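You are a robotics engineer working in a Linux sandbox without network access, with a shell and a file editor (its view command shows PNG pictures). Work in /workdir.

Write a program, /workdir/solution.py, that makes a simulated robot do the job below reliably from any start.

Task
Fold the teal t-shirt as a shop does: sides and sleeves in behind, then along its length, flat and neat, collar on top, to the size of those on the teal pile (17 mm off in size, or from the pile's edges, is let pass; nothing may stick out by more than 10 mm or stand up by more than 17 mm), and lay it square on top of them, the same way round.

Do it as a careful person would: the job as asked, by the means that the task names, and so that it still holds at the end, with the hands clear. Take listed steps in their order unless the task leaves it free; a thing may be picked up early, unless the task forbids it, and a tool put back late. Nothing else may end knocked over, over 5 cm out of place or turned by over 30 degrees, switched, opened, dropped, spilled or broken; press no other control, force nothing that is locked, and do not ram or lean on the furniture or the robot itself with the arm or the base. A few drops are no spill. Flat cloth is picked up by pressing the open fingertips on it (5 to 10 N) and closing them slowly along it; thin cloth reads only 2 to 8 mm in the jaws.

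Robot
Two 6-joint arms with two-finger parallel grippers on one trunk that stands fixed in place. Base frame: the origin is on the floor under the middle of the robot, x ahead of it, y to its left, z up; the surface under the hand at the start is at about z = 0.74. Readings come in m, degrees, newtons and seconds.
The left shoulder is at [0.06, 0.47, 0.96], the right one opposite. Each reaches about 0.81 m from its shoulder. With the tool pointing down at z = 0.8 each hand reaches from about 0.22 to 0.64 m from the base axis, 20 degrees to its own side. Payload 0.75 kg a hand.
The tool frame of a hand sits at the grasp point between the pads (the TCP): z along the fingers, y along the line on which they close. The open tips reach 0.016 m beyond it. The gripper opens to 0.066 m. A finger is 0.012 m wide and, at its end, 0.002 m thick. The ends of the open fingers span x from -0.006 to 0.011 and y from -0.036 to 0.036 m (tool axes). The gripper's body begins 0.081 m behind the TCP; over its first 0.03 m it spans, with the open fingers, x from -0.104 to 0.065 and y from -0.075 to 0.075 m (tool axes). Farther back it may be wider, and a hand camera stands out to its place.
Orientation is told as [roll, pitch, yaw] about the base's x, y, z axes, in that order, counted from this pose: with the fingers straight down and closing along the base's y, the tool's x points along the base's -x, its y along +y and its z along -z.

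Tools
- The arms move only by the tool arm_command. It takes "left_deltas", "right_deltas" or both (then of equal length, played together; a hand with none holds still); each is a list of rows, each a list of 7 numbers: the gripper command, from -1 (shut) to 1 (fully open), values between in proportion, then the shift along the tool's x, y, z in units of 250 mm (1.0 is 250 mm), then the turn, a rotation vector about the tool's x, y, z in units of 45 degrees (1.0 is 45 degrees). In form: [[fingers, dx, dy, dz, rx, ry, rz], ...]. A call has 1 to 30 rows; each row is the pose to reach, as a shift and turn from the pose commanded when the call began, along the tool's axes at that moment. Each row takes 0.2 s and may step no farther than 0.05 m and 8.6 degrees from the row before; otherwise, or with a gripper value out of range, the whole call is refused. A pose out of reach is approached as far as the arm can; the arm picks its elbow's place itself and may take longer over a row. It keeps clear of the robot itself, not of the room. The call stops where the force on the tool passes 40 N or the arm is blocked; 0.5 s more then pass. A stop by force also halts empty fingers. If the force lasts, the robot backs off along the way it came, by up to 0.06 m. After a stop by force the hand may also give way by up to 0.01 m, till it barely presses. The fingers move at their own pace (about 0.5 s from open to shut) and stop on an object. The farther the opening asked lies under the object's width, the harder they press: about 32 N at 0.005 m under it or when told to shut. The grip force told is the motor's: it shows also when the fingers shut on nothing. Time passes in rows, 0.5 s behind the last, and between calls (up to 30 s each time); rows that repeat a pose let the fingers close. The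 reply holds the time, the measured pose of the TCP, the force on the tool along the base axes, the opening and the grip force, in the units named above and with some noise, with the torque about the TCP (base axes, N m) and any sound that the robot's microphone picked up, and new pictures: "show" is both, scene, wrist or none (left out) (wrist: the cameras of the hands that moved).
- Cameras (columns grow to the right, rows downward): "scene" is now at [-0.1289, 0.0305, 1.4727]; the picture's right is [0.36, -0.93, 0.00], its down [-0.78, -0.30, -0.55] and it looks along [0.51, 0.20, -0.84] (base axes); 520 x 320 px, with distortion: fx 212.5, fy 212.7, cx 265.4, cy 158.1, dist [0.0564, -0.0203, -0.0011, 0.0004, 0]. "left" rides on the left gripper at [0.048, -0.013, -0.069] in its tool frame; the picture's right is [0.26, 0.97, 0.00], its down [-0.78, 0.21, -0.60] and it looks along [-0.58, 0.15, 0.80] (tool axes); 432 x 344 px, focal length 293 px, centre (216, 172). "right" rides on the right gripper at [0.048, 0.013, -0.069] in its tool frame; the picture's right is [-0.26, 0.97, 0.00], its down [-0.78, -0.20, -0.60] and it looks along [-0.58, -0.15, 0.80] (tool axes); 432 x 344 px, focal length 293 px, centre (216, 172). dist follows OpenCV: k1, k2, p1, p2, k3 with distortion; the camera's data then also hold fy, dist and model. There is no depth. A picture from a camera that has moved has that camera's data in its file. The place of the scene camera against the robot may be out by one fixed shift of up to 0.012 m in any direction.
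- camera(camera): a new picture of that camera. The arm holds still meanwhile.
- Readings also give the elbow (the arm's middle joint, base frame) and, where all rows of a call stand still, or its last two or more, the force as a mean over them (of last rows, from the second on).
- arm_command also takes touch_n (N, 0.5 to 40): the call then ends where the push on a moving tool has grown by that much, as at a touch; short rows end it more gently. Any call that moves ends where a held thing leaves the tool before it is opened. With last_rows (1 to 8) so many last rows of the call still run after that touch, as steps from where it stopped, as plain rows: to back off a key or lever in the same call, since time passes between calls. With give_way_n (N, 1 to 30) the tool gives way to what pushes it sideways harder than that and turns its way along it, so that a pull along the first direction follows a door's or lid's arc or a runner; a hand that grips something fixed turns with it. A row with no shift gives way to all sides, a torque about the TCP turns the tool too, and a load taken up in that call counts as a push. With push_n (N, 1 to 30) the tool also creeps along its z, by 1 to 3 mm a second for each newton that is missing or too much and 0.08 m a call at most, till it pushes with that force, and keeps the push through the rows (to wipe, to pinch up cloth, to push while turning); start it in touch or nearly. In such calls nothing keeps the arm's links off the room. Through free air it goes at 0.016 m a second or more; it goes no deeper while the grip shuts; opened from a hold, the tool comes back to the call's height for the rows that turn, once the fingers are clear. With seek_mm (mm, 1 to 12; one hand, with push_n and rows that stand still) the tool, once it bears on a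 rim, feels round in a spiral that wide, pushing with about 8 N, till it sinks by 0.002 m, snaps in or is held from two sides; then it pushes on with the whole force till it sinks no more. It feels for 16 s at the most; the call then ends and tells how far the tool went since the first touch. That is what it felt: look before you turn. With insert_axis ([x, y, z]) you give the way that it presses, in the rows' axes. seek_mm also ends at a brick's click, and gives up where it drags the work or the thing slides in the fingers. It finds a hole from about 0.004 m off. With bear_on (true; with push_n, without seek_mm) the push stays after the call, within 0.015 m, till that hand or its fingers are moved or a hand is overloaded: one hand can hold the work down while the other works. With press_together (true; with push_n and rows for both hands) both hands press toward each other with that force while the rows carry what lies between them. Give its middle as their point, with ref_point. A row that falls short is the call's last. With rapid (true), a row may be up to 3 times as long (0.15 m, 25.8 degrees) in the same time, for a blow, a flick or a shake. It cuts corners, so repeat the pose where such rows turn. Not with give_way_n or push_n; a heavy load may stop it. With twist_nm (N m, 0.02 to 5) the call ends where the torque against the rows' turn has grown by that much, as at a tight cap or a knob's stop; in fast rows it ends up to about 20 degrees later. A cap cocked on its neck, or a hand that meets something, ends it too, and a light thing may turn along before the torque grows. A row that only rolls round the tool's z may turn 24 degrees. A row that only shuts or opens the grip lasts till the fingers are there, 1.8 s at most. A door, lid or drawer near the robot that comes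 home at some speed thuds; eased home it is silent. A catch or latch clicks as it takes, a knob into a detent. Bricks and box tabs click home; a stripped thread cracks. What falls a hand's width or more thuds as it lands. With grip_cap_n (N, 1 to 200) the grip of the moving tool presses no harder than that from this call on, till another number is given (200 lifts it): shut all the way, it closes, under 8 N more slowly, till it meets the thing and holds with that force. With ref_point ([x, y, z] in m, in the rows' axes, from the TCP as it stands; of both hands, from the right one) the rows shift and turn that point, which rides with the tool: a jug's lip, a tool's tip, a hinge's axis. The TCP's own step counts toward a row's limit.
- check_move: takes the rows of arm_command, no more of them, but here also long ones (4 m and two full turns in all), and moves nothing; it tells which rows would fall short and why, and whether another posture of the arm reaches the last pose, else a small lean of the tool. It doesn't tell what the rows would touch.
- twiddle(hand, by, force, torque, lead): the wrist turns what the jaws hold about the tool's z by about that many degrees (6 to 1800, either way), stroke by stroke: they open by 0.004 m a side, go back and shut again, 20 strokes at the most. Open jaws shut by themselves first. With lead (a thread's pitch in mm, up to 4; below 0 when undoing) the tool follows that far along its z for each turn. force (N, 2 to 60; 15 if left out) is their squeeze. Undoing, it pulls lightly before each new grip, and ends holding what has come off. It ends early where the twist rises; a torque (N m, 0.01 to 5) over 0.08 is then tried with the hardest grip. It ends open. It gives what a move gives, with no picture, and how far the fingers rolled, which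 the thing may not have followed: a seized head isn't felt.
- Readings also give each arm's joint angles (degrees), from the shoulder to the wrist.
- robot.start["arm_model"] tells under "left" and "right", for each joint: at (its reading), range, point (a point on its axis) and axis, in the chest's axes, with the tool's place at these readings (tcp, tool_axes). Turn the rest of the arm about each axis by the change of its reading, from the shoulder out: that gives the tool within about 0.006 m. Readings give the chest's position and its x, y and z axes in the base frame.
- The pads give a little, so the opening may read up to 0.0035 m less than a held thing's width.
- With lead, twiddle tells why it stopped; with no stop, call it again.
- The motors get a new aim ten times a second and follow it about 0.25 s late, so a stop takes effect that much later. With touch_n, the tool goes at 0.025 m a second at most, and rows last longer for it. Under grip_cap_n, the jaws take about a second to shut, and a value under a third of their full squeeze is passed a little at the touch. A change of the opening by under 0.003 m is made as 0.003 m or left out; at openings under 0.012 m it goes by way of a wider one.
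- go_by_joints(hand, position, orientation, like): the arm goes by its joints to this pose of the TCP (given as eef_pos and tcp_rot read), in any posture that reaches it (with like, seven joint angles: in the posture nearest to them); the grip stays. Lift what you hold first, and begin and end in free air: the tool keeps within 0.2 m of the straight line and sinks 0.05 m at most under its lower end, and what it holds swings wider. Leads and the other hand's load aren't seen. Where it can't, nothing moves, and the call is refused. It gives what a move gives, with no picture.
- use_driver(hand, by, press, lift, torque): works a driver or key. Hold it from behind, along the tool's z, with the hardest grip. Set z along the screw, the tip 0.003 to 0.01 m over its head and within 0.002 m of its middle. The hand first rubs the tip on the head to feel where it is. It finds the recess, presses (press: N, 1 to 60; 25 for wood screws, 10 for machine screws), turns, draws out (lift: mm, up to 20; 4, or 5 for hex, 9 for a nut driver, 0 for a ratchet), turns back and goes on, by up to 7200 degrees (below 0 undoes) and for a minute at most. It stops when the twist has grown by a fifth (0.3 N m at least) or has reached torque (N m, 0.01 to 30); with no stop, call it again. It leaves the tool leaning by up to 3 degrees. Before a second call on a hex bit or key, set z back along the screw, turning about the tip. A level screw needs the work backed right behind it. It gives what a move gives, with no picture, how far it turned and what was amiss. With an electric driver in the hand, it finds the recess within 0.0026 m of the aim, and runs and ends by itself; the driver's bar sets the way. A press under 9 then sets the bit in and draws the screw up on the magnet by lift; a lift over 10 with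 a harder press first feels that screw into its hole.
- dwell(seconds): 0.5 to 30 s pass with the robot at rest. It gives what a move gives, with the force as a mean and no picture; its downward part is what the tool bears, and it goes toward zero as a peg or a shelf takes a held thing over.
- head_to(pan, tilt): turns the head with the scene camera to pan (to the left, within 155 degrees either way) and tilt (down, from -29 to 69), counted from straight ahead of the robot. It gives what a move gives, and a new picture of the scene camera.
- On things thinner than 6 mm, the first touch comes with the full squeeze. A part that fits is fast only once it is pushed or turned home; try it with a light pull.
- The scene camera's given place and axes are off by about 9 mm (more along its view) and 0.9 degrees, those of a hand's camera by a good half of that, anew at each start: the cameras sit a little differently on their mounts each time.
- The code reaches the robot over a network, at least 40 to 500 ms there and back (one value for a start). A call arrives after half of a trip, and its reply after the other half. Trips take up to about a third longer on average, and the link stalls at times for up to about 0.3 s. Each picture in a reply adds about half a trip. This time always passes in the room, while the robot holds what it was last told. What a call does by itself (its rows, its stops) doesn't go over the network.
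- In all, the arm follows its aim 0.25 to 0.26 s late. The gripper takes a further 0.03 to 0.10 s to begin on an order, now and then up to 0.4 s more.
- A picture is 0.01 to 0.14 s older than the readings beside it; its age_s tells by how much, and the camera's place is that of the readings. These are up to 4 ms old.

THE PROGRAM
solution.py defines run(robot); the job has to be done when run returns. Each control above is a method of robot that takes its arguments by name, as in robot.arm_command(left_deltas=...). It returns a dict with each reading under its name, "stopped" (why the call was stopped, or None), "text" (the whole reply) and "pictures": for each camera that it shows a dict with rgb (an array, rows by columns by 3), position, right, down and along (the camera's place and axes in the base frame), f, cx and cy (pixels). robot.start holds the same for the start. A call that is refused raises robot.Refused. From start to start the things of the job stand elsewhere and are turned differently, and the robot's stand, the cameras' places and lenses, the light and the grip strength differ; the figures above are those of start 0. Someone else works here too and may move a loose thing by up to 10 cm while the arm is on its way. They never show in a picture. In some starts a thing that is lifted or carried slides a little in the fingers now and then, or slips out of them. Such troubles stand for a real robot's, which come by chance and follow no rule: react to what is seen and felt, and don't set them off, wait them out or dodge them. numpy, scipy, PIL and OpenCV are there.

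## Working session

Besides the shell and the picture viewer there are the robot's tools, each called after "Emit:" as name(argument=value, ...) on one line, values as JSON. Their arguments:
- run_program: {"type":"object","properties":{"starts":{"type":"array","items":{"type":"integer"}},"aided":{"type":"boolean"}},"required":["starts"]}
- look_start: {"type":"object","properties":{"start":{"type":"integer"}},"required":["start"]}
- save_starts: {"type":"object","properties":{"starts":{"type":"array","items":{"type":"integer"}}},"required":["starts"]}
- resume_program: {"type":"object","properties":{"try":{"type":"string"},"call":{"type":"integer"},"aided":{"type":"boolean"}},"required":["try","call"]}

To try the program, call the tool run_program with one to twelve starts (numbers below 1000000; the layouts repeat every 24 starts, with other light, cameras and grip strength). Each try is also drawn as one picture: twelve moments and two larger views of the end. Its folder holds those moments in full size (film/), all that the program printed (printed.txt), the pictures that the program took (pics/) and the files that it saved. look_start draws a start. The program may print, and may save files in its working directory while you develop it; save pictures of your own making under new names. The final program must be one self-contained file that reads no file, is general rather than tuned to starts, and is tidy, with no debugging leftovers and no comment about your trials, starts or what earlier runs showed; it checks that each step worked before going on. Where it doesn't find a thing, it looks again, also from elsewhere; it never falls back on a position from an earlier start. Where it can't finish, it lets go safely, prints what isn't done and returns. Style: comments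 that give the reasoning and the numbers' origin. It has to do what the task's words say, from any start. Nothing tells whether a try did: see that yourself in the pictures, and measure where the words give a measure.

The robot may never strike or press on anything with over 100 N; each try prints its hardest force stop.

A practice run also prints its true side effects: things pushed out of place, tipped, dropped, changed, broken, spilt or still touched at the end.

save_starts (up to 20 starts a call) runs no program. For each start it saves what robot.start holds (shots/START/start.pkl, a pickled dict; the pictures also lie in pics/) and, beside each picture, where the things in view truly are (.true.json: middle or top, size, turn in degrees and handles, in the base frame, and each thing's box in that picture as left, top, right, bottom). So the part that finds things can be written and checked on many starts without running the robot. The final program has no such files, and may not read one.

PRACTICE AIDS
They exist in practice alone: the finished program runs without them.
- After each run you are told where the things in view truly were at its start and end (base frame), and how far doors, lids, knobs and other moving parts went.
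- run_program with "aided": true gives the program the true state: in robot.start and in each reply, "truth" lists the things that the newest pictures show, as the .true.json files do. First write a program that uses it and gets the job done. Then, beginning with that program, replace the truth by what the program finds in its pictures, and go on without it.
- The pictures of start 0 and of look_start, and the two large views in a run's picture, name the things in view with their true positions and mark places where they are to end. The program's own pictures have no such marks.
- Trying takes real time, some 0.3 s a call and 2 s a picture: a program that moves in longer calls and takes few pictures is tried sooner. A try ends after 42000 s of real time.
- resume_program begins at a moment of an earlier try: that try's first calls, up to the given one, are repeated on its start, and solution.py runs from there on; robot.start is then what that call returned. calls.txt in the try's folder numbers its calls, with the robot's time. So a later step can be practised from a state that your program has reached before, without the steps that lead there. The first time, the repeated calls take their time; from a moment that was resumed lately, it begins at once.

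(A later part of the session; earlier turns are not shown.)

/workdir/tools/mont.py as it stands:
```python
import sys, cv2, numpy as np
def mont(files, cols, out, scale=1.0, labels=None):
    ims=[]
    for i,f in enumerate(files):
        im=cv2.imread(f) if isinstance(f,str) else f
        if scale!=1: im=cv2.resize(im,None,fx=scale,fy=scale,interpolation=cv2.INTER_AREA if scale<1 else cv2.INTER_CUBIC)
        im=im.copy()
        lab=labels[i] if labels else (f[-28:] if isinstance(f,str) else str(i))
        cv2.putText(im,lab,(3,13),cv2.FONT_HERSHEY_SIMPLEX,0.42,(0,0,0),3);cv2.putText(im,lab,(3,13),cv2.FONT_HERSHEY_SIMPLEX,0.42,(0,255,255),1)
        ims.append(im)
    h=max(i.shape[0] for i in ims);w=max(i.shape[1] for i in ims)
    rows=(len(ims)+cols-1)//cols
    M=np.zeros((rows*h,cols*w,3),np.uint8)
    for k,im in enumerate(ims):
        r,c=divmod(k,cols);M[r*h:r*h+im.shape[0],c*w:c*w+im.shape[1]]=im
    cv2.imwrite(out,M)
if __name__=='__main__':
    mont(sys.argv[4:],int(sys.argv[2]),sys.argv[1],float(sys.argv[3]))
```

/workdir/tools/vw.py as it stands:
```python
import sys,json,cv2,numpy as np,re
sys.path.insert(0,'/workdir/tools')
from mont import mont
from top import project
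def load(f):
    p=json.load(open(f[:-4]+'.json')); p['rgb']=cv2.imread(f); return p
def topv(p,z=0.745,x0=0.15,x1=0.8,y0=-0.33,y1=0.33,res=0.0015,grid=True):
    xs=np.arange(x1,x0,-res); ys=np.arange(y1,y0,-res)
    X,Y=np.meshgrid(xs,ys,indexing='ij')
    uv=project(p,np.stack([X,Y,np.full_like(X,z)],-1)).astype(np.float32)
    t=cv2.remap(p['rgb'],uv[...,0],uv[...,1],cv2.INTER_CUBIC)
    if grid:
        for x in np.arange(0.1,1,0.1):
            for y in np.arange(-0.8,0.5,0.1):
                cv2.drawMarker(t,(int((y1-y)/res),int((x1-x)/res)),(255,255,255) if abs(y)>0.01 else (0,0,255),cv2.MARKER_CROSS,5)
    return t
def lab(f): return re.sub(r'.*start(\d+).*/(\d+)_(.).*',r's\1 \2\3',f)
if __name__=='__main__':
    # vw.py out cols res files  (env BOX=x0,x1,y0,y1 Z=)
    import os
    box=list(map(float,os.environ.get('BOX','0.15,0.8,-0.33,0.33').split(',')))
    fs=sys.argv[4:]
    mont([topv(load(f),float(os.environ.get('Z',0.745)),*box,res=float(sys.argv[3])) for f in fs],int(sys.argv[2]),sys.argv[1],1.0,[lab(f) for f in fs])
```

Emit:
run_program(starts=[0,1,2,3,4,5,6,7,8,9,10,11], aided=true)

```text
start 0: the program ran to its end; ended at 120 s after 29 calls; force stops 0; side effects: none; picture: runs/008_start0/film.png
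truly, at the start (base frame, m): teal t-shirt middle [0.423, 0.073, 0.768], its own corners (two of the hem, then the upper outer ends) [[0.37, 0.112, 0.742], [0.367, 0.02, 0.742], [0.386, -0.016, 0.741], [0.41, 0.166, 0.741]], the middle of its top edge [0.51, 0.02, 0.742], 21% lying open; folded teal t-shirt middle [0.45, -0.392, 0.792], turned -94.0 degrees
truly, at the end (base frame, m): teal t-shirt middle [0.438, -0.007, 0.748], its own corners (two of the hem, then the upper outer ends) [[0.65, 0.06, 0.767], [0.647, -0.092, 0.756], [0.354, -0.051, 0.762], [0.338, -0.044, 0.749]], the middle of its top edge [0.242, 0.001, 0.742], 54% lying open; folded teal t-shirt middle [0.45, -0.392, 0.792], turned -94.0 degrees; folded teal t-shirt middle [0.458, -0.397, 0.75], turned -95.0 degrees; folded teal t-shirt middle [0.453, -0.401, 0.771], turned -93.0 degrees

start 1: the program ran to its end; ended at 22 s after 7 calls; force stops 0; side effects: none; picture: runs/008_start1/film.png
truly, at the start (base frame, m): teal t-shirt middle [0.398, 0.022, 0.768], its own corners (two of the hem, then the upper outer ends) [[0.335, 0.039, 0.742], [0.365, -0.048, 0.742], [0.395, -0.075, 0.741], [0.353, 0.104, 0.741]], the middle of its top edge [0.498, 0.003, 0.742], 21% lying open
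truly, at the end (base frame, m): teal t-shirt middle [0.485, -0.206, 0.76], its own corners (two of the hem, then the upper outer ends) [[0.391, -0.178, 0.742], [0.542, -0.225, 0.745], [0.334, -0.24, 0.746], [0.491, -0.168, 0.741]], the middle of its top edge [0.544, -0.262, 0.781], 24% lying open; folded teal t-shirt middle [0.501, -0.489, 0.792], turned -91.0 degrees; folded teal t-shirt middle [0.506, -0.496, 0.771], turned -90.0 degrees; folded teal t-shirt middle [0.51, -0.492, 0.75], turned -93.0 degrees

start 2: the program ran to its end; ended at 85 s after 22 calls; force stops 0; side effects: souvenir tee is still touched; picture: runs/008_start2/film.png
truly, at the start (base frame, m): teal t-shirt middle [0.386, -0.03, 0.768], its own corners (two of the hem, then the upper outer ends) [[0.321, -0.022, 0.742], [0.363, -0.104, 0.742], [0.397, -0.125, 0.741], [0.329, 0.045, 0.741]], the middle of its top edge [0.487, -0.034, 0.742], 20% lying open; folded teal t-shirt middle [0.357, -0.592, 0.792], turned -117.0 degrees; folded teal t-shirt middle [0.356, -0.596, 0.771], turned -116.0 degrees; folded teal t-shirt middle [0.363, -0.593, 0.75], turned -119.0 degrees
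truly, at the end (base frame, m): teal t-shirt middle [0.424, -0.004, 0.749], its own corners (two of the hem, then the upper outer ends) [[0.614, 0.152, 0.742], [0.624, -0.11, 0.757], [0.319, -0.023, 0.771], [0.304, 0.027, 0.758]], the middle of its top edge [0.228, -0.006, 0.742], 57% lying open

start 3: the program ran to its end; ended at 104 s after 27 calls; force stops 1, the hardest at 47 N; side effects: none; picture: runs/008_start3/film.png
truly, at the start (base frame, m): teal t-shirt middle [0.446, -0.095, 0.768], its own corners (two of the hem, then the upper outer ends) [[0.388, -0.065, 0.742], [0.399, -0.156, 0.742], [0.423, -0.189, 0.741], [0.419, -0.006, 0.741]], the middle of its top edge [0.54, -0.135, 0.742], 21% lying open
truly, at the end (base frame, m): teal t-shirt middle [0.429, -0.009, 0.748], its own corners (two of the hem, then the upper outer ends) [[0.633, 0.058, 0.78], [0.644, -0.083, 0.758], [0.348, -0.037, 0.777], [0.32, -0.014, 0.758]], the middle of its top edge [0.23, -0.013, 0.742], 55% lying open

start 4: the program ran to its end; ended at 96 s after 27 calls; force stops 0; side effects: none; picture: runs/008_start4/film.png
truly, at the start (base frame, m): teal t-shirt middle [0.535, -0.14, 0.768], its own corners (two of the hem, then the upper outer ends) [[0.474, -0.116, 0.742], [0.494, -0.206, 0.742], [0.521, -0.236, 0.741], [0.499, -0.054, 0.741]], the middle of its top edge [0.632, -0.17, 0.742], 20% lying open; folded teal t-shirt middle [0.541, -0.53, 0.792], turned -78.0 degrees
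truly, at the end (base frame, m): teal t-shirt middle [0.453, 0.012, 0.747], its own corners (two of the hem, then the upper outer ends) [[0.656, 0.031, 0.761], [0.661, -0.101, 0.758], [0.362, -0.044, 0.758], [0.37, 0.231, 0.744]], the middle of its top edge [0.254, 0.001, 0.742], 68% lying open

start 5: the program ran to its end; ended at 97 s after 27 calls; force stops 1, the hardest at 48 N; side effects: none; picture: runs/008_start5/film.png
truly, at the start (base frame, m): teal t-shirt middle [0.4, -0.067, 0.768], its own corners (two of the hem, then the upper outer ends) [[0.336, -0.052, 0.742], [0.369, -0.138, 0.742], [0.4, -0.164, 0.741], [0.352, 0.013, 0.741]], the middle of its top edge [0.501, -0.083, 0.742], 20% lying open
truly, at the end (base frame, m): teal t-shirt middle [0.435, -0.024, 0.747], its own corners (two of the hem, then the upper outer ends) [[0.661, 0.065, 0.747], [0.647, -0.107, 0.757], [0.346, -0.04, 0.768], [0.35, -0.047, 0.753]], the middle of its top edge [0.239, -0.022, 0.742], 57% lying open

start 6: the program ran to its end; ended at 86 s after 22 calls; force stops 0; side effects: souvenir tee is still touched; picture: runs/008_start6/film.png
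truly, at the start (base frame, m): teal t-shirt middle [0.457, 0.142, 0.768], its own corners (two of the hem, then the upper outer ends) [[0.392, 0.152, 0.742], [0.431, 0.069, 0.742], [0.465, 0.046, 0.741], [0.403, 0.218, 0.741]], the middle of its top edge [0.558, 0.134, 0.742], 21% lying open; folded teal t-shirt middle [0.473, -0.405, 0.792], turned -57.0 degrees; folded teal t-shirt middle [0.479, -0.413, 0.771], turned -56.0 degrees; folded teal t-shirt middle [0.48, -0.405, 0.75], turned -59.0 degrees
truly, at the end (base frame, m): teal t-shirt middle [0.434, 0.012, 0.747], its own corners (two of the hem, then the upper outer ends) [[0.655, 0.106, 0.765], [0.6, -0.139, 0.744], [0.355, 0.005, 0.763], [0.35, -0.013, 0.748]], the middle of its top edge [0.236, 0.002, 0.742], 57% lying open; folded teal t-shirt middle [0.48, -0.405, 0.75], turned -59.0 degrees; folded teal t-shirt middle [0.473, -0.405, 0.792], turned -57.0 degrees; folded teal t-shirt middle [0.479, -0.413, 0.771], turned -56.0 degrees

start 7: the program ran to its end; ended at 70 s after 22 calls; force stops 0; side effects: souvenir tee is still touched; picture: runs/008_start7/film.png
truly, at the start (base frame, m): teal t-shirt middle [0.464, -0.069, 0.768], its own corners (two of the hem, then the upper outer ends) [[0.412, -0.03, 0.742], [0.407, -0.121, 0.742], [0.425, -0.158, 0.741], [0.454, 0.023, 0.741]], the middle of its top edge [0.549, -0.125, 0.742], 20% lying open; folded teal t-shirt middle [0.427, -0.647, 0.792], turned -112.0 degrees; folded teal t-shirt middle [0.426, -0.655, 0.771], turned -110.0 degrees; folded teal t-shirt middle [0.433, -0.649, 0.75], turned -113.0 degrees
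truly, at the end (base frame, m): teal t-shirt middle [0.436, -0.003, 0.747], its own corners (two of the hem, then the upper outer ends) [[0.664, 0.055, 0.758], [0.603, -0.134, 0.751], [0.347, 0.013, 0.756], [0.362, -0.016, 0.747]], the middle of its top edge [0.236, -0.004, 0.742], 57% lying open

start 8: the program ran to its end; ended at 94 s after 29 calls; force stops 0; side effects: none; picture: runs/008_start8/film.png
truly, at the start (base frame, m): teal t-shirt middle [0.381, -0.036, 0.768], its own corners (two of the hem, then the upper outer ends) [[0.33, 0.005, 0.742], [0.321, -0.086, 0.742], [0.338, -0.123, 0.741], [0.373, 0.057, 0.741]], the middle of its top edge [0.464, -0.095, 0.742], 20% lying open; folded teal t-shirt middle [0.325, -0.515, 0.792], turned -70.0 degrees; folded teal t-shirt middle [0.331, -0.522, 0.771], turned -69.0 degrees; folded teal t-shirt middle [0.335, -0.512, 0.75], turned -72.0 degrees
truly, at the end (base frame, m): teal t-shirt middle [0.436, 0.001, 0.747], its own corners (two of the hem, then the upper outer ends) [[0.664, 0.091, 0.755], [0.641, -0.089, 0.762], [0.322, -0.048, 0.752], [0.358, 0.007, 0.754]], the middle of its top edge [0.236, 0.001, 0.742], 58% lying open; folded teal t-shirt middle [0.335, -0.512, 0.75], turned -72.0 degrees; folded teal t-shirt middle [0.325, -0.515, 0.792], turned -70.0 degrees; folded teal t-shirt middle [0.331, -0.522, 0.771], turned -69.0 degrees

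start 9: the program crashed; ended at 105 s after 30 calls; force stops 1, the hardest at 46 N; side effects: none; picture: runs/008_start9/film.png
truly, at the start (base frame, m): teal t-shirt middle [0.358, -0.017, 0.768], its own corners (two of the hem, then the upper outer ends) [[0.307, 0.025, 0.742], [0.298, -0.067, 0.742], [0.315, -0.104, 0.741], [0.351, 0.076, 0.741]], the middle of its top edge [0.441, -0.076, 0.742], 21% lying open
truly, at the end (base frame, m): teal t-shirt middle [0.438, -0.007, 0.747], its own corners (two of the hem, then the upper outer ends) [[0.659, 0.101, 0.757], [0.654, -0.103, 0.755], [0.333, -0.062, 0.758], [0.343, 0.032, 0.77]], the middle of its top edge [0.24, -0.015, 0.743], 59% lying open
Traceback (most recent call last):
  File "solution.py", line 181, in run
    try: job(b,robot)
         ~~~^^^^^^^^^
  File "solution.py", line 252, in job
    pile=[t for t in things(b.last)+pile if t['name'].startswith('folded') and t['centre'][2]>0.785][0]
         ~~~~~~~~~~~~~~~~~~~~~~~~~~~~~~~~~~~~~~~~~~~~~~~~~~~~~~~~~~~~~~~~~~~~~~~~~~~~~~~~~~~~~~~~~~~^^^
IndexError: list index out of range

start 10: the program ran to its end; ended at 45 s after 13 calls; force stops 0; side effects: souvenir tee is still touched; picture: runs/008_start10/film.png
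truly, at the start (base frame, m): teal t-shirt middle [0.392, 0.057, 0.768], its own corners (two of the hem, then the upper outer ends) [[0.333, 0.086, 0.742], [0.345, -0.005, 0.742], [0.37, -0.037, 0.741], [0.364, 0.146, 0.741]], the middle of its top edge [0.486, 0.018, 0.742], 20% lying open; folded teal t-shirt middle [0.401, -0.423, 0.792], turned -119.0 degrees
truly, at the end (base frame, m): teal t-shirt middle [0.422, 0.031, 0.745], its own corners (two of the hem, then the upper outer ends) [[0.574, 0.202, 0.747], [0.606, -0.104, 0.744], [0.342, -0.221, 0.748], [0.402, 0.251, 0.751]], the middle of its top edge [0.468, 0.0, 0.746], 68% lying open; folded teal t-shirt middle [0.406, -0.424, 0.75], turned -121.0 degrees; folded teal t-shirt middle [0.401, -0.423, 0.792], turned -119.0 degrees; folded teal t-shirt middle [0.398, -0.426, 0.771], turned -118.0 degrees

start 11: the program ran to its end; ended at 104 s after 29 calls; force stops 1, the hardest at 45 N; side effects: none; picture: runs/008_start11/film.png
truly, at the start (base frame, m): teal t-shirt middle [0.446, 0.076, 0.768], its own corners (two of the hem, then the upper outer ends) [[0.381, 0.069, 0.742], [0.44, -0.001, 0.742], [0.478, -0.015, 0.741], [0.375, 0.136, 0.741]], the middle of its top edge [0.546, 0.094, 0.742], 20% lying open; folded teal t-shirt middle [0.354, -0.384, 0.792], turned -82.0 degrees; folded teal t-shirt middle [0.36, -0.385, 0.771], turned -81.0 degrees; folded teal t-shirt middle [0.365, -0.379, 0.75], turned -84.0 degrees
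truly, at the end (base frame, m): teal t-shirt middle [0.435, -0.016, 0.747], its own corners (two of the hem, then the upper outer ends) [[0.649, 0.124, 0.765], [0.649, -0.087, 0.762], [0.318, -0.074, 0.756], [0.319, 0.004, 0.757]], the middle of its top edge [0.238, -0.024, 0.742], 59% lying open; folded teal t-shirt middle [0.354, -0.384, 0.792], turned -82.0 degrees; folded teal t-shirt middle [0.365, -0.379, 0.75], turned -84.0 degrees; folded teal t-shirt middle [0.36, -0.385, 0.771], turned -81.0 degrees
```

```bash
cd /workdir; for s in $(seq 0 11); do echo $s $(sed -n 1p runs/008_start$s/log.txt) $(grep -E '^\[.*pinch' -A2 runs/008_start$s/log.txt | grep -oE 'gap [0-9.]*' | cut -c5- | tr '\n' ' ') $(grep -E '^\[' runs/008_start$s/log.txt | tail -1 | grep -o 'real=[0-9]*') ; done; grep -v shirt runs/008_start3/log.txt | sed -n '/^\[11\]/,$p' | cut -c1-230
```

```text
0 variant 7 along 0.125 high 1 style 1 0.0026 0.0023 0.0026 0.0023 0.0029 0.0039 0.0 0.0039 0.0021 0.0 0.0 0.0 0.0 0.0 0.0 real=875
1 variant 3 along 0.125 high 1 style 0 0.0 0.0016 real=180
2 variant 10 along 0.09 high 1 style 2 0.0013 0.0016 0.0025 0.0025 0.0037 0.0029 0.0 0.0045 0.0 0.0 real=751
3 variant 2 along 0.09 high 1 style 0 0.0027 0.0019 0.0027 0.0027 0.0016 0.0022 0.0016 0.0035 0.0 0.0 0.0 0.0 0.0 0.0 real=762
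4 variant 6 along 0.09 high 1 style 1 0.002 0.0016 0.0027 0.0034 0.0018 0.0016 0.0038 0.0025 0.0 0.0 0.0 0.0 0.0 0.0 real=704
5 variant 5 along 0.125 high 0 style 1 0.0017 0.0017 0.0023 0.0038 0.0026 0.0041 0.0038 0.0029 0.0 0.0 0.0 0.0 0.0 0.0 real=828
6 variant 9 along 0.125 high 0 style 2 0.0021 0.0032 0.0028 0.0021 0.0024 0.0028 0.0038 0.0 0.0 0.0 real=736
7 variant 11 along 0.125 high 1 style 2 0.0024 0.0018 0.0022 0.002 0.0024 0.0022 0.0028 0.0 0.0 0.0 real=622
8 variant 0 along 0.09 high 0 style 0 0.003 0.0018 0.003 0.003 0.0 0.003 0.0015 0.003 0.0051 0.0 0.0 0.0 0.0 0.0 0.0 real=751
9 variant 8 along 0.09 high 0 style 2 0.0025 0.0034 0.0025 0.0022 0.0011 0.0031 0.0036 0.0036 0.009 0.0 0.0442 0.03 real=748
10 variant 1 along 0.125 high 0 style 0 0.0019 0.0015 0.0026 0.0 0.0 0.0 real=422
11 variant 4 along 0.09 high 0 style 1 0.0026 0.002 0.0018 0.0038 0.0 0.0036 0.002 0.0036 0.0031 0.0 0.0 0.0 0.0 0.0 0.0 real=786
[11] lay2 both t=39.8 real=334 stop=None []
     left [0.6261, 0.1506, 0.7631] [0.3, -27.2, -21.2] err [-9. -6. -7.] F [-2.4, 1.3, 1.7] gap 0.0024 4.4
     right [0.6281, -0.1543, 0.7595] [-0.3, -27.0, 21.0] err [ -7.   3. -11.] F [-3.2, -0.8, 2.0] gap 0.0027 4.8
[12] park both t=42.9 real=351 stop=None []
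     left [0.3331, 0.3559, 0.9249] [0.0, -10.2, -35.4] err [ 3. -4. -5.] F [1.0, -1.4, 0.1] gap 0.0346 0.1
     right [0.3319, -0.358, 0.9262] [-0.1, -9.8, 35.1] err [ 2.  2. -4.] F [1.2, 0.2, 0.1] gap 0.0346 0.0
length -0.014726979181116292 0.43473090930902014 hem [6.485e-01 5.000e-04] a [0.99994219 0.01075207]
sleeve left 0.22359997725087022
sleeve right 0.21046095185172792
[13] down both t=45.2 real=355 stop=None []
     left [0.3079, 0.2118, 0.7654] [-6.8, -0.5, 0.1] err [ 2.  0. -2.] F [-0.6, 0.6, 0.7] gap 0.0405 0.1
     right [0.3109, -0.2058, 0.7651] [6.7, -0.1, 0.0] err [ 0. -1. -3.] F [0.1, -0.5, 0.8] gap 0.0405 0.0
[14] pinch both t=49.3 real=401 stop=None []
     left [0.3089, 0.2088, 0.7567] [-7.4, -0.7, 0.3] err [  3.  -3. -11.] F [-0.9, 1.9, 7.9] gap 0.0016 25.2
     right [0.3109, -0.2038, 0.7573] [6.8, 0.0, 0.3] err [  0.   1. -11.] F [-1.2, -0.6, 4.1] gap 0.0022 24.8
[15] sleeve left t=55.7 real=461 stop=None []
     left [0.3293, 0.3567, 0.9246] [0.1, -9.1, -35.4] err [-1. -3. -5.] F [0.8, -0.1, -0.4] gap 0.0251 0.1
[16] sleeve right t=61.8 real=505 stop=None []
     right [0.3291, -0.3573, 0.9257] [0.0, -9.5, 34.7] err [-1.  3. -4.] F [1.3, 0.5, 0.3] gap 0.0251 0.1
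[17] down both t=64.9 real=510 stop=None []
     left [0.5958, 0.1366, 0.7596] [-6.1, -13.1, -18.8] err [-4.  1. -7.] F [-6.3, 4.1, 5.2] gap 0.04 0.8
     right [0.6038, -0.1134, 0.7608] [6.7, -20.8, 17.6] err [-2. -6. -5.] F [-2.2, -2.1, 1.9] gap 0.04 0.0
[18] pinch both t=72.7 real=591 stop=None []
     left [0.5993, 0.1335, 0.7579] [-6.6, -13.9, -18.7] err [-0. -2. -9.] F [-1.1, 1.5, 6.3] gap 0.0016 25.3
     right [0.613, -0.1073, 0.7579] [7.1, -22.2, 17.5] err [ 7.  1. -8.] F [-0.6, -1.6, 5.9] gap 0.0035 8.1
[19] hem left t=82.7 real=705 stop=None []
     left [0.3296, 0.3569, 0.9248] [-0.1, -9.7, -35.5] err [-0. -3. -5.] F [1.7, -1.2, -0.8] gap 0.0254 0.1
[20] hem right t=87.9 real=737 stop=None []
     right [0.3268, -0.3576, 0.9222] [0.3, -9.7, 34.8] err [-3.  2. -8.] F [1.1, 0.2, -0.3] gap 0.0251 0.0
[21]  both t=90.1 real=738 stop=None []
     left [0.415, 0.1314, 0.9619] [0.1, -8.8, -59.7] err [-5.  1. -8.] F [-1.4, 1.8, 0.1] gap 0.0254 0.1
     right [0.2959, -0.1337, 0.9623] [-0.2, -9.3, 59.8] err [-4. -4. -8.] F [-1.2, -2.2, -0.3] gap 0.0251 0.2
L 0.4264817626340548
[22] down both t=92.5 real=740 stop=None ["left hand out of reach, approached as far as the arm can: row 7 (row 7: the arm would meet the robot's body; short by 0.022 m and 0.0 degrees)", "right hand out of reach, approached as fa
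     left [0.2281, 0.0656, 0.8176] [4.7, -23.2, -72.2] err [-1. -2. 52.] F [-0.1, -0.8, 0.2] gap 0.0451 0.2
     right [0.2313, -0.0915, 0.813] [-4.5, -23.3, 71.4] err [ 1.  2. 47.] F [0.1, 0.4, 0.7] gap 0.0448 0.1
[23] pinch both t=95.2 real=747 stop=stopped in row 8 (left hand): the force on the tool passed its limit at 47 N (the readings are from after the stop) (hand on the robot's body); the commanded pose is now the measured one []
     left [0.2303, 0.0594, 0.7765] [5.1, -24.8, -72.5] err [ 2. -8. 11.] F [-0.1, 3.7, 7.5] gap 0.0 0.0
     right [0.2356, -0.0914, 0.7728] [-4.5, -24.1, 70.7] err [5. 2. 7.] F [-2.1, -2.2, 6.2] gap 0.0 19.7
[24] down both t=96.6 real=750 stop=stopped in row 2 (right hand): the arm was blocked (hand on the robot's body); the commanded pose is now the measured one ["left hand out of reach, approached as far as the arm can: row 2 (row 2
     left [0.2346, 0.0626, 0.7772] [4.9, -24.3, -71.8] err [ 6. -5. 11.] F [3.6, 0.1, -0.6] gap 0.044 0.1
     right [0.241, -0.0939, 0.7742] [-4.6, -23.8, 70.3] err [11. -0.  8.] F [2.0, -1.1, 1.3] gap 0.0443 0.1
[25] pinch both t=99.5 real=755 stop=None []
     left [0.2362, 0.0574, 0.7775] [4.7, -26.8, -70.7] err [  8. -10.  12.] F [4.7, -2.9, 9.3] gap 0.0 20.0
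     right [0.2414, -0.0892, 0.7733] [-4.2, -25.6, 68.6] err [11.  4.  7.] F [6.3, -2.4, 9.8] gap 0.0 19.1
[26] down both t=101.2 real=758 stop=None []
     left [0.2331, 0.0646, 0.7745] [3.7, -24.5, -70.3] err [ 4. -3.  9.] F [7.2, 0.3, 15.2] gap 0.0432 0.0
     right [0.2382, -0.0913, 0.7731] [-4.0, -24.5, 70.7] err [8. 2. 7.] F [11.2, -0.8, 11.7] gap 0.0424 0.1
[27] pinch both t=104.0 real=762 stop=None []
     left [0.2324, 0.0652, 0.7738] [3.5, -24.5, -70.1] err [ 4. -2.  8.] F [5.6, -3.6, 14.0] gap 0.0 17.9
     right [0.235, -0.0904, 0.7723] [-3.9, -24.5, 70.7] err [5. 3. 6.] F [6.5, 1.1, 12.2] gap 0.0 18.1
```

```bash
cd /workdir; BOX=0.18,0.74,-0.28,0.28 python3 tools/vw.py v/m.png 7 0.0021 $(for s in 0 3 5 8 11; do ls runs/008_start$s/pics/*_scene.png | sed -n 6,12p | awk '{a[NR]=$0} END{for(i=1;i<=7;i++) print (i<=NR?a[i]:a[NR])}';  done)
```

```text
(no output)
```

View /workdir/v/m.png

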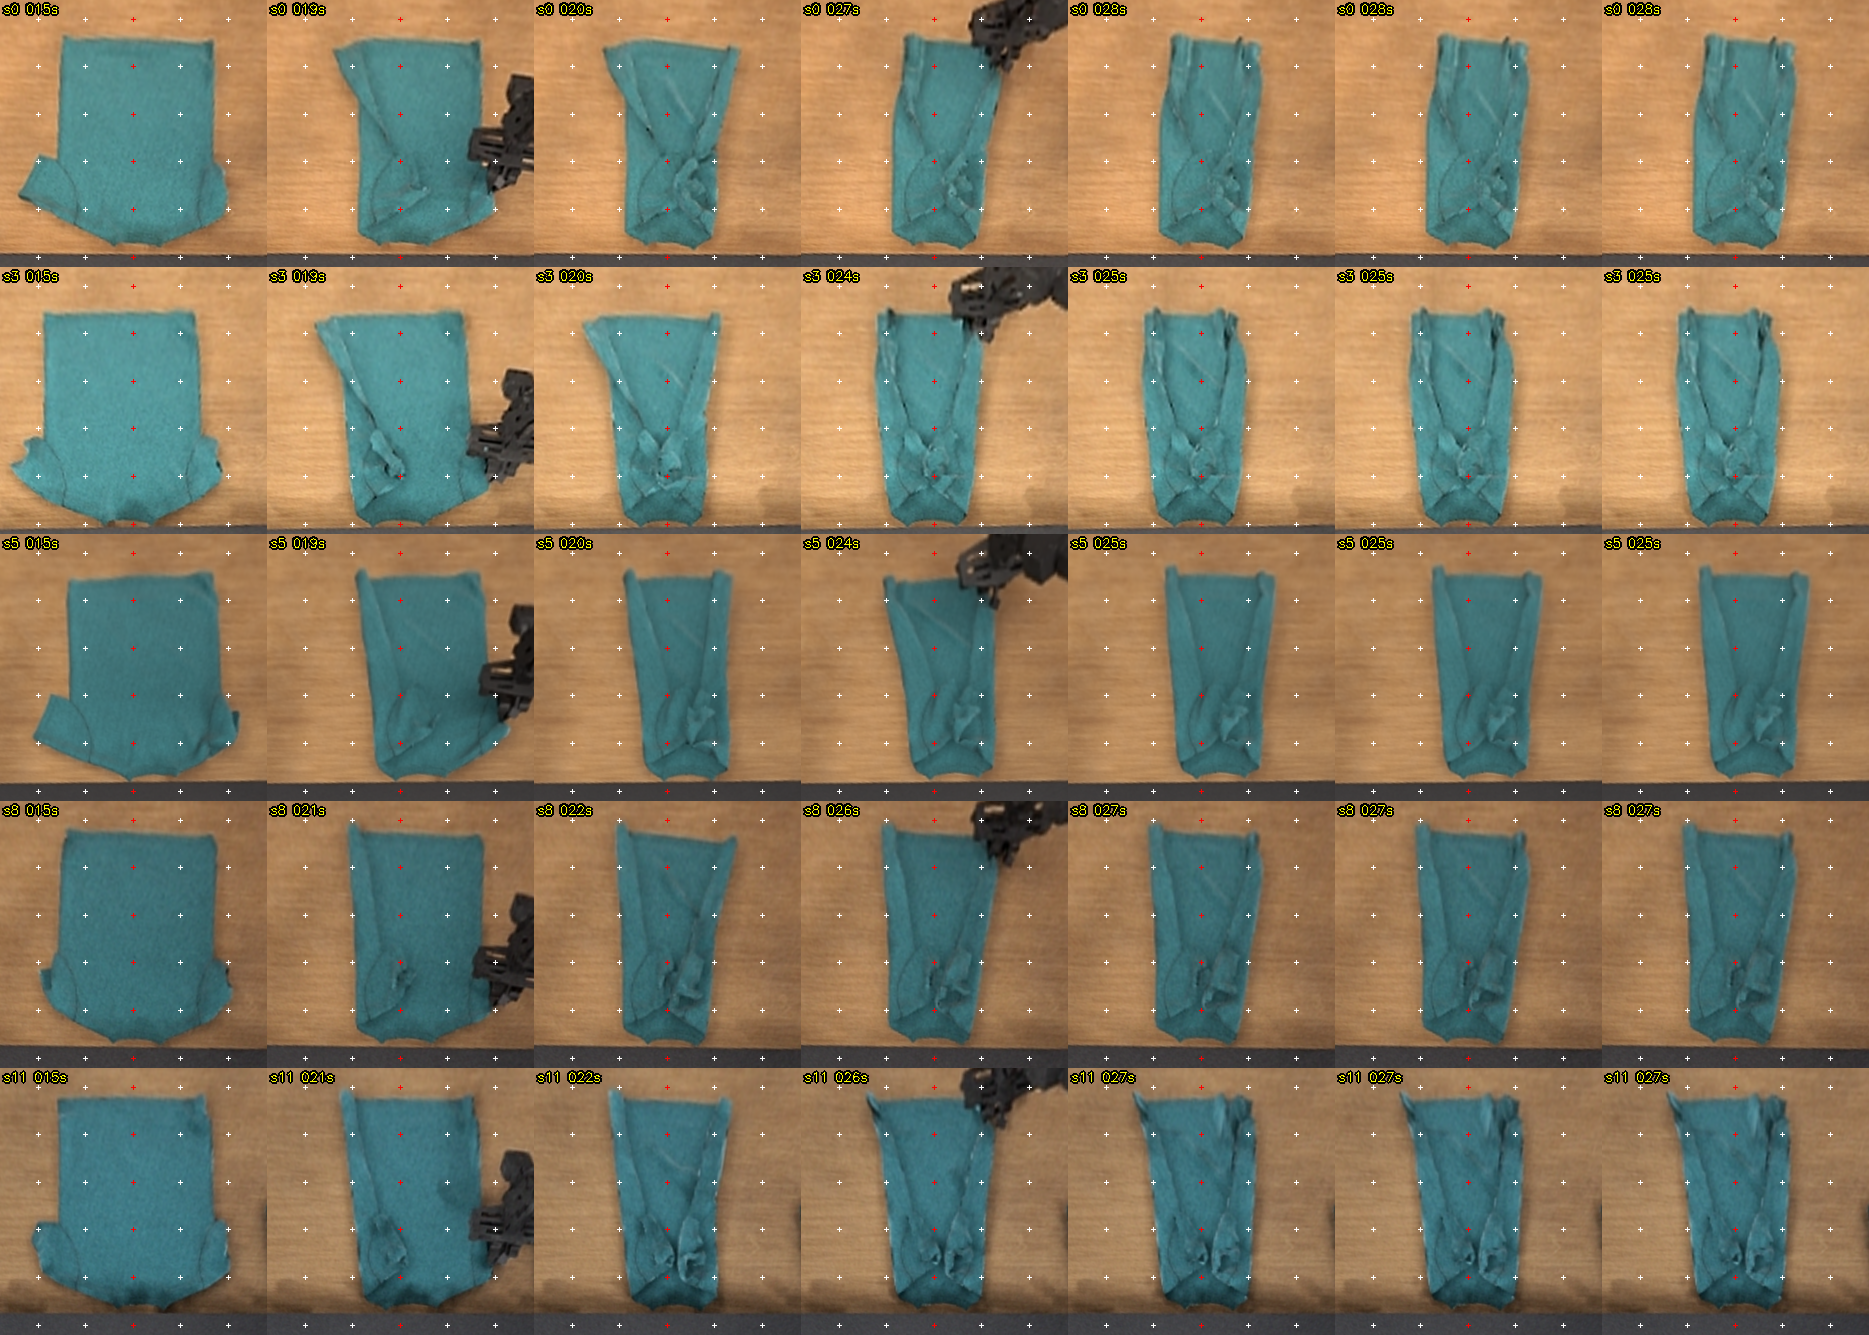

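```bash
cd /workdir; ls; ls runs | tail -30; wc -l exp/*; cat exp/lib0.py
```

```text
exp
pics
runs
shots
solution.py
start0
tools
v
005_start7
005_start8
006_start0
006_start1
006_start2
006_start9
007_start0
007_start1
007_start10
007_start11
007_start2
007_start3
007_start4
007_start5
007_start6
007_start7
007_start8
007_start9
008_start0
008_start1
008_start10
008_start11
008_start2
008_start3
008_start4
008_start5
008_start6
008_start7
008_start8
008_start9
   14 exp/e1.py
   15 exp/e2.py
   30 exp/e3.py
   22 exp/e4.py
   24 exp/e5.py
   88 exp/e6.py
  177 exp/lib0.py
  370 total
import time, math, pickle
import numpy as np, cv2
from scipy.spatial.transform import Rotation as Rot, Slerp
R0=np.diag([-1.,1.,-1.])
SH={'left':np.array([0.06,0.47,0.96]),'right':np.array([0.06,-0.47,0.96])}
SG={'left':1,'right':-1}
LOG=open('log.txt','w')
def say(*a): print(*a,file=LOG,flush=True)
def rot_of(rpy): return Rot.from_euler('xyz',rpy,degrees=True).as_matrix()@R0
def rpy_of(R): return Rot.from_matrix(R@R0).as_euler('xyz',degrees=True)
def ori(yaw=0,tilt=0,toward=None):
    a=math.radians(yaw if toward is None else toward)
    return Rot.from_rotvec(np.array([math.sin(a),-math.cos(a),0])*math.radians(tilt)).as_matrix()@rot_of([0,0,yaw])
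def azim(h,p): return math.degrees(math.atan2(p[1]-SH[h][1],p[0]-SH[h][0]))
def margin(h,p,R):
    w=np.asarray(p)-0.2*R[:,2]-SH[h]; r=math.hypot(w[0],w[1]); d=math.hypot(r,w[2])
    m=0.6-d
    if m>-0.005:
        q2=math.degrees(math.atan2(r,w[2])-math.acos(min(1,(0.3058**2+d*d-0.09)/(2*0.3058*d))))-11.3
        m=min(m,(67-q2)*0.001)
    return m
def reach_ori(h,p,yaw=None,lo=0,hi=42):
    yaw=azim(h,p) if yaw is None else yaw
    for t in np.arange(lo,hi,2.0):
        if margin(h,p,ori(yaw,t))>0: break
    return ori(yaw,t)
class Bot:
    def __init__(s,robot):
        s.r=robot; s.last=robot.start; s.g={h:(1.0 if robot.start[h+'_finger_gap']>0.02 else -1.0) for h in SH}; s.n=0; s.t0=time.time(); s.log=[('start',{k:v for k,v in robot.start.items() if k!='text'},None)]
        s.cmd={h:(s.pos(h),s.rot(h)) for h in SH}
    def pos(s,h): return np.array(s.last[h+'_eef_pos'])
    def rot(s,h): return rot_of(s.last[h+'_tcp_rot'])
    def sync(s,h): s.cmd[h]=(s.pos(h),s.rot(h))
    def note(s,r,tag=''):
        if 'left_eef_pos' in r: s.last=r
        s.n+=1
        s.log.append((tag,{k:v for k,v in r.items()},dict(s.cmd)))
        say(f"[{s.n}] {tag} t={r.get('time_s')} real={time.time()-s.t0:.0f} stop={r.get('stopped')}",[l for l in r['text'].split('\n') if 'reach' in l or 'sound' in l])
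        for h in SH:
            if h+'_eef_pos' in r and (h in tag or 'both' in tag): say('    ',h,r[h+'_eef_pos'],r[h+'_tcp_rot'],'err',np.round(1000*(s.pos(h)-s.cmd[h][0])),'F',r[h+'_contact_force'],'gap',r[h+'_finger_gap'],r[h+'_finger_force'])
        try:
            t=shirt(r); say('     shirt',t['own_corners'],t['neck'],t['lies_open'],t['top_z'])
        except Exception: pass
        return r
    def path(s,way,step=0.04,turn=7.5,hold=0,tag='',**kw):
        """way: {hand:[(p,R,g),...]} equal lengths"""
        hs=list(way); cur={h:(*s.cmd[h],s.g[h]) for h in hs}; base=dict(cur); rows={h:[] for h in hs}
        for k in range(len(way[hs[0]])):
            tg={}
            for h in hs:
                w=list(way[h][k])+[None,None]
                tg[h]=(cur[h][0] if w[0] is None else np.array(w[0],float),cur[h][1] if w[1] is None else w[1],cur[h][2] if w[2] is None else w[2])
            n=max(1,max(math.ceil(max(np.linalg.norm(tg[h][0]-cur[h][0])/step,np.degrees(Rot.from_matrix(cur[h][1].T@tg[h][1]).magnitude())/turn)) for h in hs))
            for h in hs:
                rv=Rot.from_matrix(cur[h][1].T@tg[h][1]).as_rotvec()
                for i in range(1,n+1):
                    u=i/n
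                    rows[h].append((cur[h][0]+(tg[h][0]-cur[h][0])*u,cur[h][1]@Rot.from_rotvec(rv*u).as_matrix(),cur[h][2]+(tg[h][2]-cur[h][2])*u))
            cur=tg
        for h in hs:
            rows[h]+=[rows[h][-1]]*hold
            m=min(margin(h,p,R) for p,R,g in rows[h])
            if m<-0.002: say('   !! margin',h,round(m,3))
        N=len(rows[hs[0]])
        for a in range(0,N,30):
            args={}
            for h in hs:
                p0,Rb,_=base[h]
                args[h+'_deltas']=[[float(g)]+list(map(float,Rb.T@(p-p0)/0.25))+list(map(float,np.degrees(Rot.from_matrix(Rb.T@R).as_rotvec())/45)) for p,R,g in rows[h][a:a+30]]
                base[h]=rows[h][a:a+30][-1]; s.g[h]=base[h][2]; s.cmd[h]=base[h][:2]
            k2=dict(kw)
            if a+30<N: k2.pop('show',None)
            r=s.note(s.r.arm_command(**args,**k2),tag+' '+(hs[0] if len(hs)==1 else 'both'))
            if r['stopped'] or 'out of reach' in r['text'] or 'push_n' in kw:
                for h in hs: s.sync(h)
                break
        return r
    def go(s,h,p=None,R=None,g=None,**kw): return s.path({h:[(p,R,g)]},**kw)
    def cam(s,c): return s.note(s.r.camera(camera=c),'cam_'+c[0])
    def head(s,pan,tilt): return s.note(s.r.head_to(pan=pan,tilt=tilt),'head')
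    def save(s): pickle.dump(s.log,open('log.pkl','wb'))
def things(r):
    t=r.get('truth'); return t['things'] if isinstance(t,dict) else t
def shirt(r): return [x for x in things(r) if x['name']=='teal t-shirt'][0]
def which(robot):
    c=shirt(robot.start)['centre']
    import glob,json
    for i in range(20):
        t=json.load(open(f'/workdir/shots/{i}/pics/000_scene.true.json'))['things'][0]['centre']
        if abs(t[0]-c[0])+abs(t[1]-c[1])<0.002: return i
def variant():
    import os
    for k in range(100):
        try:
            os.close(os.open(f'/tmp/variant_{BATCH}_{k}',os.O_CREAT|os.O_EXCL)); return k
        except FileExistsError: pass
HANDS=('left','right')
def G(w): return w/0.033-1
def both(x,w,z,t=30,yaw=50,g=None,y0=0): return {h:([x,y0+SG[h]*w,z],ori(-SG[h]*yaw,t),g) for h in HANDS}
def seq(*ws): return {h:[w[h] for w in ws] for h in ws[0]}
def pinch(b,P,width=0.04,slow=True,yaw=None,push=5,lo=10,above=0.07,z0=0.766,via=None):
    R={}; T={}
    for h in P:
        p=np.r_[P[h][:2],0.757]
        R[h]=reach_ori(h,p-[0,0,0.008],yaw=None if yaw is None else yaw[h],lo=lo,hi=46)
        # tip on the target
        T[h]=np.r_[P[h][:2]-R[h][:2,2]*(0.016+(z0-0.757)/-R[h][2,2]),z0]
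    way={h:([via[h]] if via else [])+[(T[h]+[0,0,above],R[h],G(width)),(T[h],R[h],G(width))] for h in P}
    b.path(way,step=0.048,turn=8.4,show='wrist',tag='down')
    n=4 if slow else 1
    gs=np.linspace(G(width),-1,n+1)[1:]
    b.path({h:[(None,None,None)]*4+[(T[h]+[0.0006*((i+1)%2),0,0],None,g) for i,g in enumerate(list(gs)+[-1,-1])] for h in P},push_n=push,show='wrist',tag='pinch')
    return R
def park(b,hs=HANDS,show='scene',pre=0):
    b.path({h:[(b.cmd[h][0]+[0,0,0.002],None,G(0.035)),(b.cmd[h][0]+[0,0,0.004],None,None),(b.cmd[h][0]-0.04*b.cmd[h][1][:,2]+[0,0,0.03],None,None),([0.33,0.36*SG[h],0.93],ori(-SG[h]*35,10),None)] for h in hs},step=0.048,turn=8.4,show=show,tag='park')
def stage1(b,robot,x_end,slow=True,shake=1):
    sh=shirt(robot.start); c=np.array(sh['centre']); oc=np.array(sh['corners'])
    P={'left':oc[0],'right':oc[1]}
    for h in P:
        d=(c-P[h])[:2]; P[h]=P[h][:2]+d/np.linalg.norm(d)*0.018
    pinch(b,P,0.055,slow,lo=14,above=0.09,z0=0.772)
    b.path(seq({h:(b.pos(h)+[0,0.01*SG[h],0.09],None) for h in P},both(0.45,0.19,1.17,50),both(0.45,0.225,1.17,50)),step=0.048,turn=8.4,show='scene',tag='lift')
    w=0.215
    if shake==1:
        b.path(seq(*[both(0.45,w-0.02*(z<1.17),z,50) for z in (1.25,1.11,1.25,1.11,1.17)],both(0.45,0.225,1.17,50)),step=0.149,turn=25,rapid=True,show='scene',tag='shake')
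    if shake==2:
        b.path(seq(*[both(x,w,1.17,50) for x in (0.38,0.52,0.52,0.38,0.38,0.52,0.45)],both(0.45,0.225,1.17,50)),step=0.149,turn=25,rapid=True,show='scene',tag='shake')
    w=0.222
    b.path(seq(both(0.68,w,1.08,55,35),both(x_end+0.08,w,0.81,20),both(x_end,w,0.772,15)),step=0.048,turn=8.4,tag='lay')
    park(b)
def project(p,P):
    d=P-np.array(p['position']); x=d@np.array(p['right']); y=d@np.array(p['down']); z=d@np.array(p['along'])
    x=x/z;y=y/z
    if 'dist' in p:
        k1,k2,p1,p2,k3=p['dist']; r2=x*x+y*y; f=1+k1*r2+k2*r2*r2+k3*r2**3
        x,y=x*f+2*p1*x*y+p2*(r2+2*x*x), y*f+p1*(r2+2*y*y)+2*p2*x*y
    return np.stack([x*p['f']+p['cx'], y*p.get('fy',p['f'])+p['cy']],-1)
def outline(p,near,z=0.744):
    res=0.002; xs=np.arange(0.2,0.85,res); ys=np.arange(-0.8,0.45,res)
    X,Y=np.meshgrid(xs,ys,indexing='ij')
    uv=project(p,np.stack([X,Y,np.full_like(X,z)],-1)).astype(np.float32)
    t=cv2.remap(p['rgb'].astype(np.float32),uv[...,0],uv[...,1],cv2.INTER_LINEAR)
    s=(np.minimum(t[...,1],t[...,2])-t[...,0])/(t.sum(-1)+10)
    core=cv2.morphologyEx((s>0.08).astype(np.uint8),cv2.MORPH_OPEN,np.ones((3,3)))
    m=(cv2.dilate(core,np.ones((7,7)))>0)&(s>-0.04)
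    cs,_=cv2.findContours(m.astype(np.uint8),cv2.RETR_EXTERNAL,cv2.CHAIN_APPROX_NONE)
    cs=[np.c_[xs[c[:,0,1]],ys[c[:,0,0]]] for c in cs if cv2.contourArea(c)>1000]
    return min(cs,key=lambda c:np.linalg.norm(c.mean(0)-near))
def lean(R,n,deg):
    """wrist leans toward n"""
    return Rot.from_rotvec(np.array([-n[1],n[0],0])*math.radians(deg)).as_matrix()@R
def edge_ori(h,p,yaw,n,roll=7,lo=0,z=0.749):
    for t in np.arange(lo,62,2.0):
        R=lean(ori(yaw,t),n,roll)
        if margin(h,np.r_[p[:2],z]+[0,0,0.014]-0.0*R[:,2],R)>0: break
    return R
def tcp(tip,R): return np.asarray(tip)-0.016*R[:,2]
def epinch(b,P,R,width=0.04,push=5,above=0.06,z=0.742,tries=3):
    hs=list(P); gaps={}
    for it in range(tries):
        T={h:tcp(np.r_[P[h][:2],z+0.002],R[h])-R[h][:,2]*0.008 for h in hs}
        b.path({h:[(T[h]+[0,0,above if it==0 else 0.012],R[h],G(width)),(T[h],R[h],G(width))] for h in hs},step=0.048,turn=8.4,show='wrist',tag='down')
        b.path({h:[(None,None,None)]*4+[(T[h]+[0.0006*((i+1)%2),0,0],None,g) for i,g in enumerate([G(width/2),-1,-1,-1])] for h in hs},push_n=push+2*it,show='wrist',tag='pinch')
        hs=[h for h in hs if b.last[h+'_finger_gap']<0.001]
        if not hs: return True
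    return False
def tip_of(b,h): return b.pos(h)+0.016*b.rot(h)[:,2]
def arc(p0,p1,R0_,R1,height,n=6):
    sl=Slerp([0,1],Rot.from_matrix([R0_,R1])); out=[]
    for i in range(1,n+1):
        a=math.pi*i/n; u=(1-math.cos(a))/2
        R=sl(u).as_matrix(); p=p0+(p1-p0)*u+[0,0,height*math.sin(a)]
        out.append((tcp(p,R),R,None))
    return out
def leave(b,h,p,R,up=0.05):
    return [(p+[0,0,0.001],R,G(0.012)),(p+[0,0,0.002],R,G(0.025)),(p+[0,0,0.003],R,None),(p-0.02*R[:,2]+[0,0,up],R,None)]
PARK={h:([0.33,0.36*SG[h],0.93],ori(-SG[h]*35,10),None) for h in HANDS}
```

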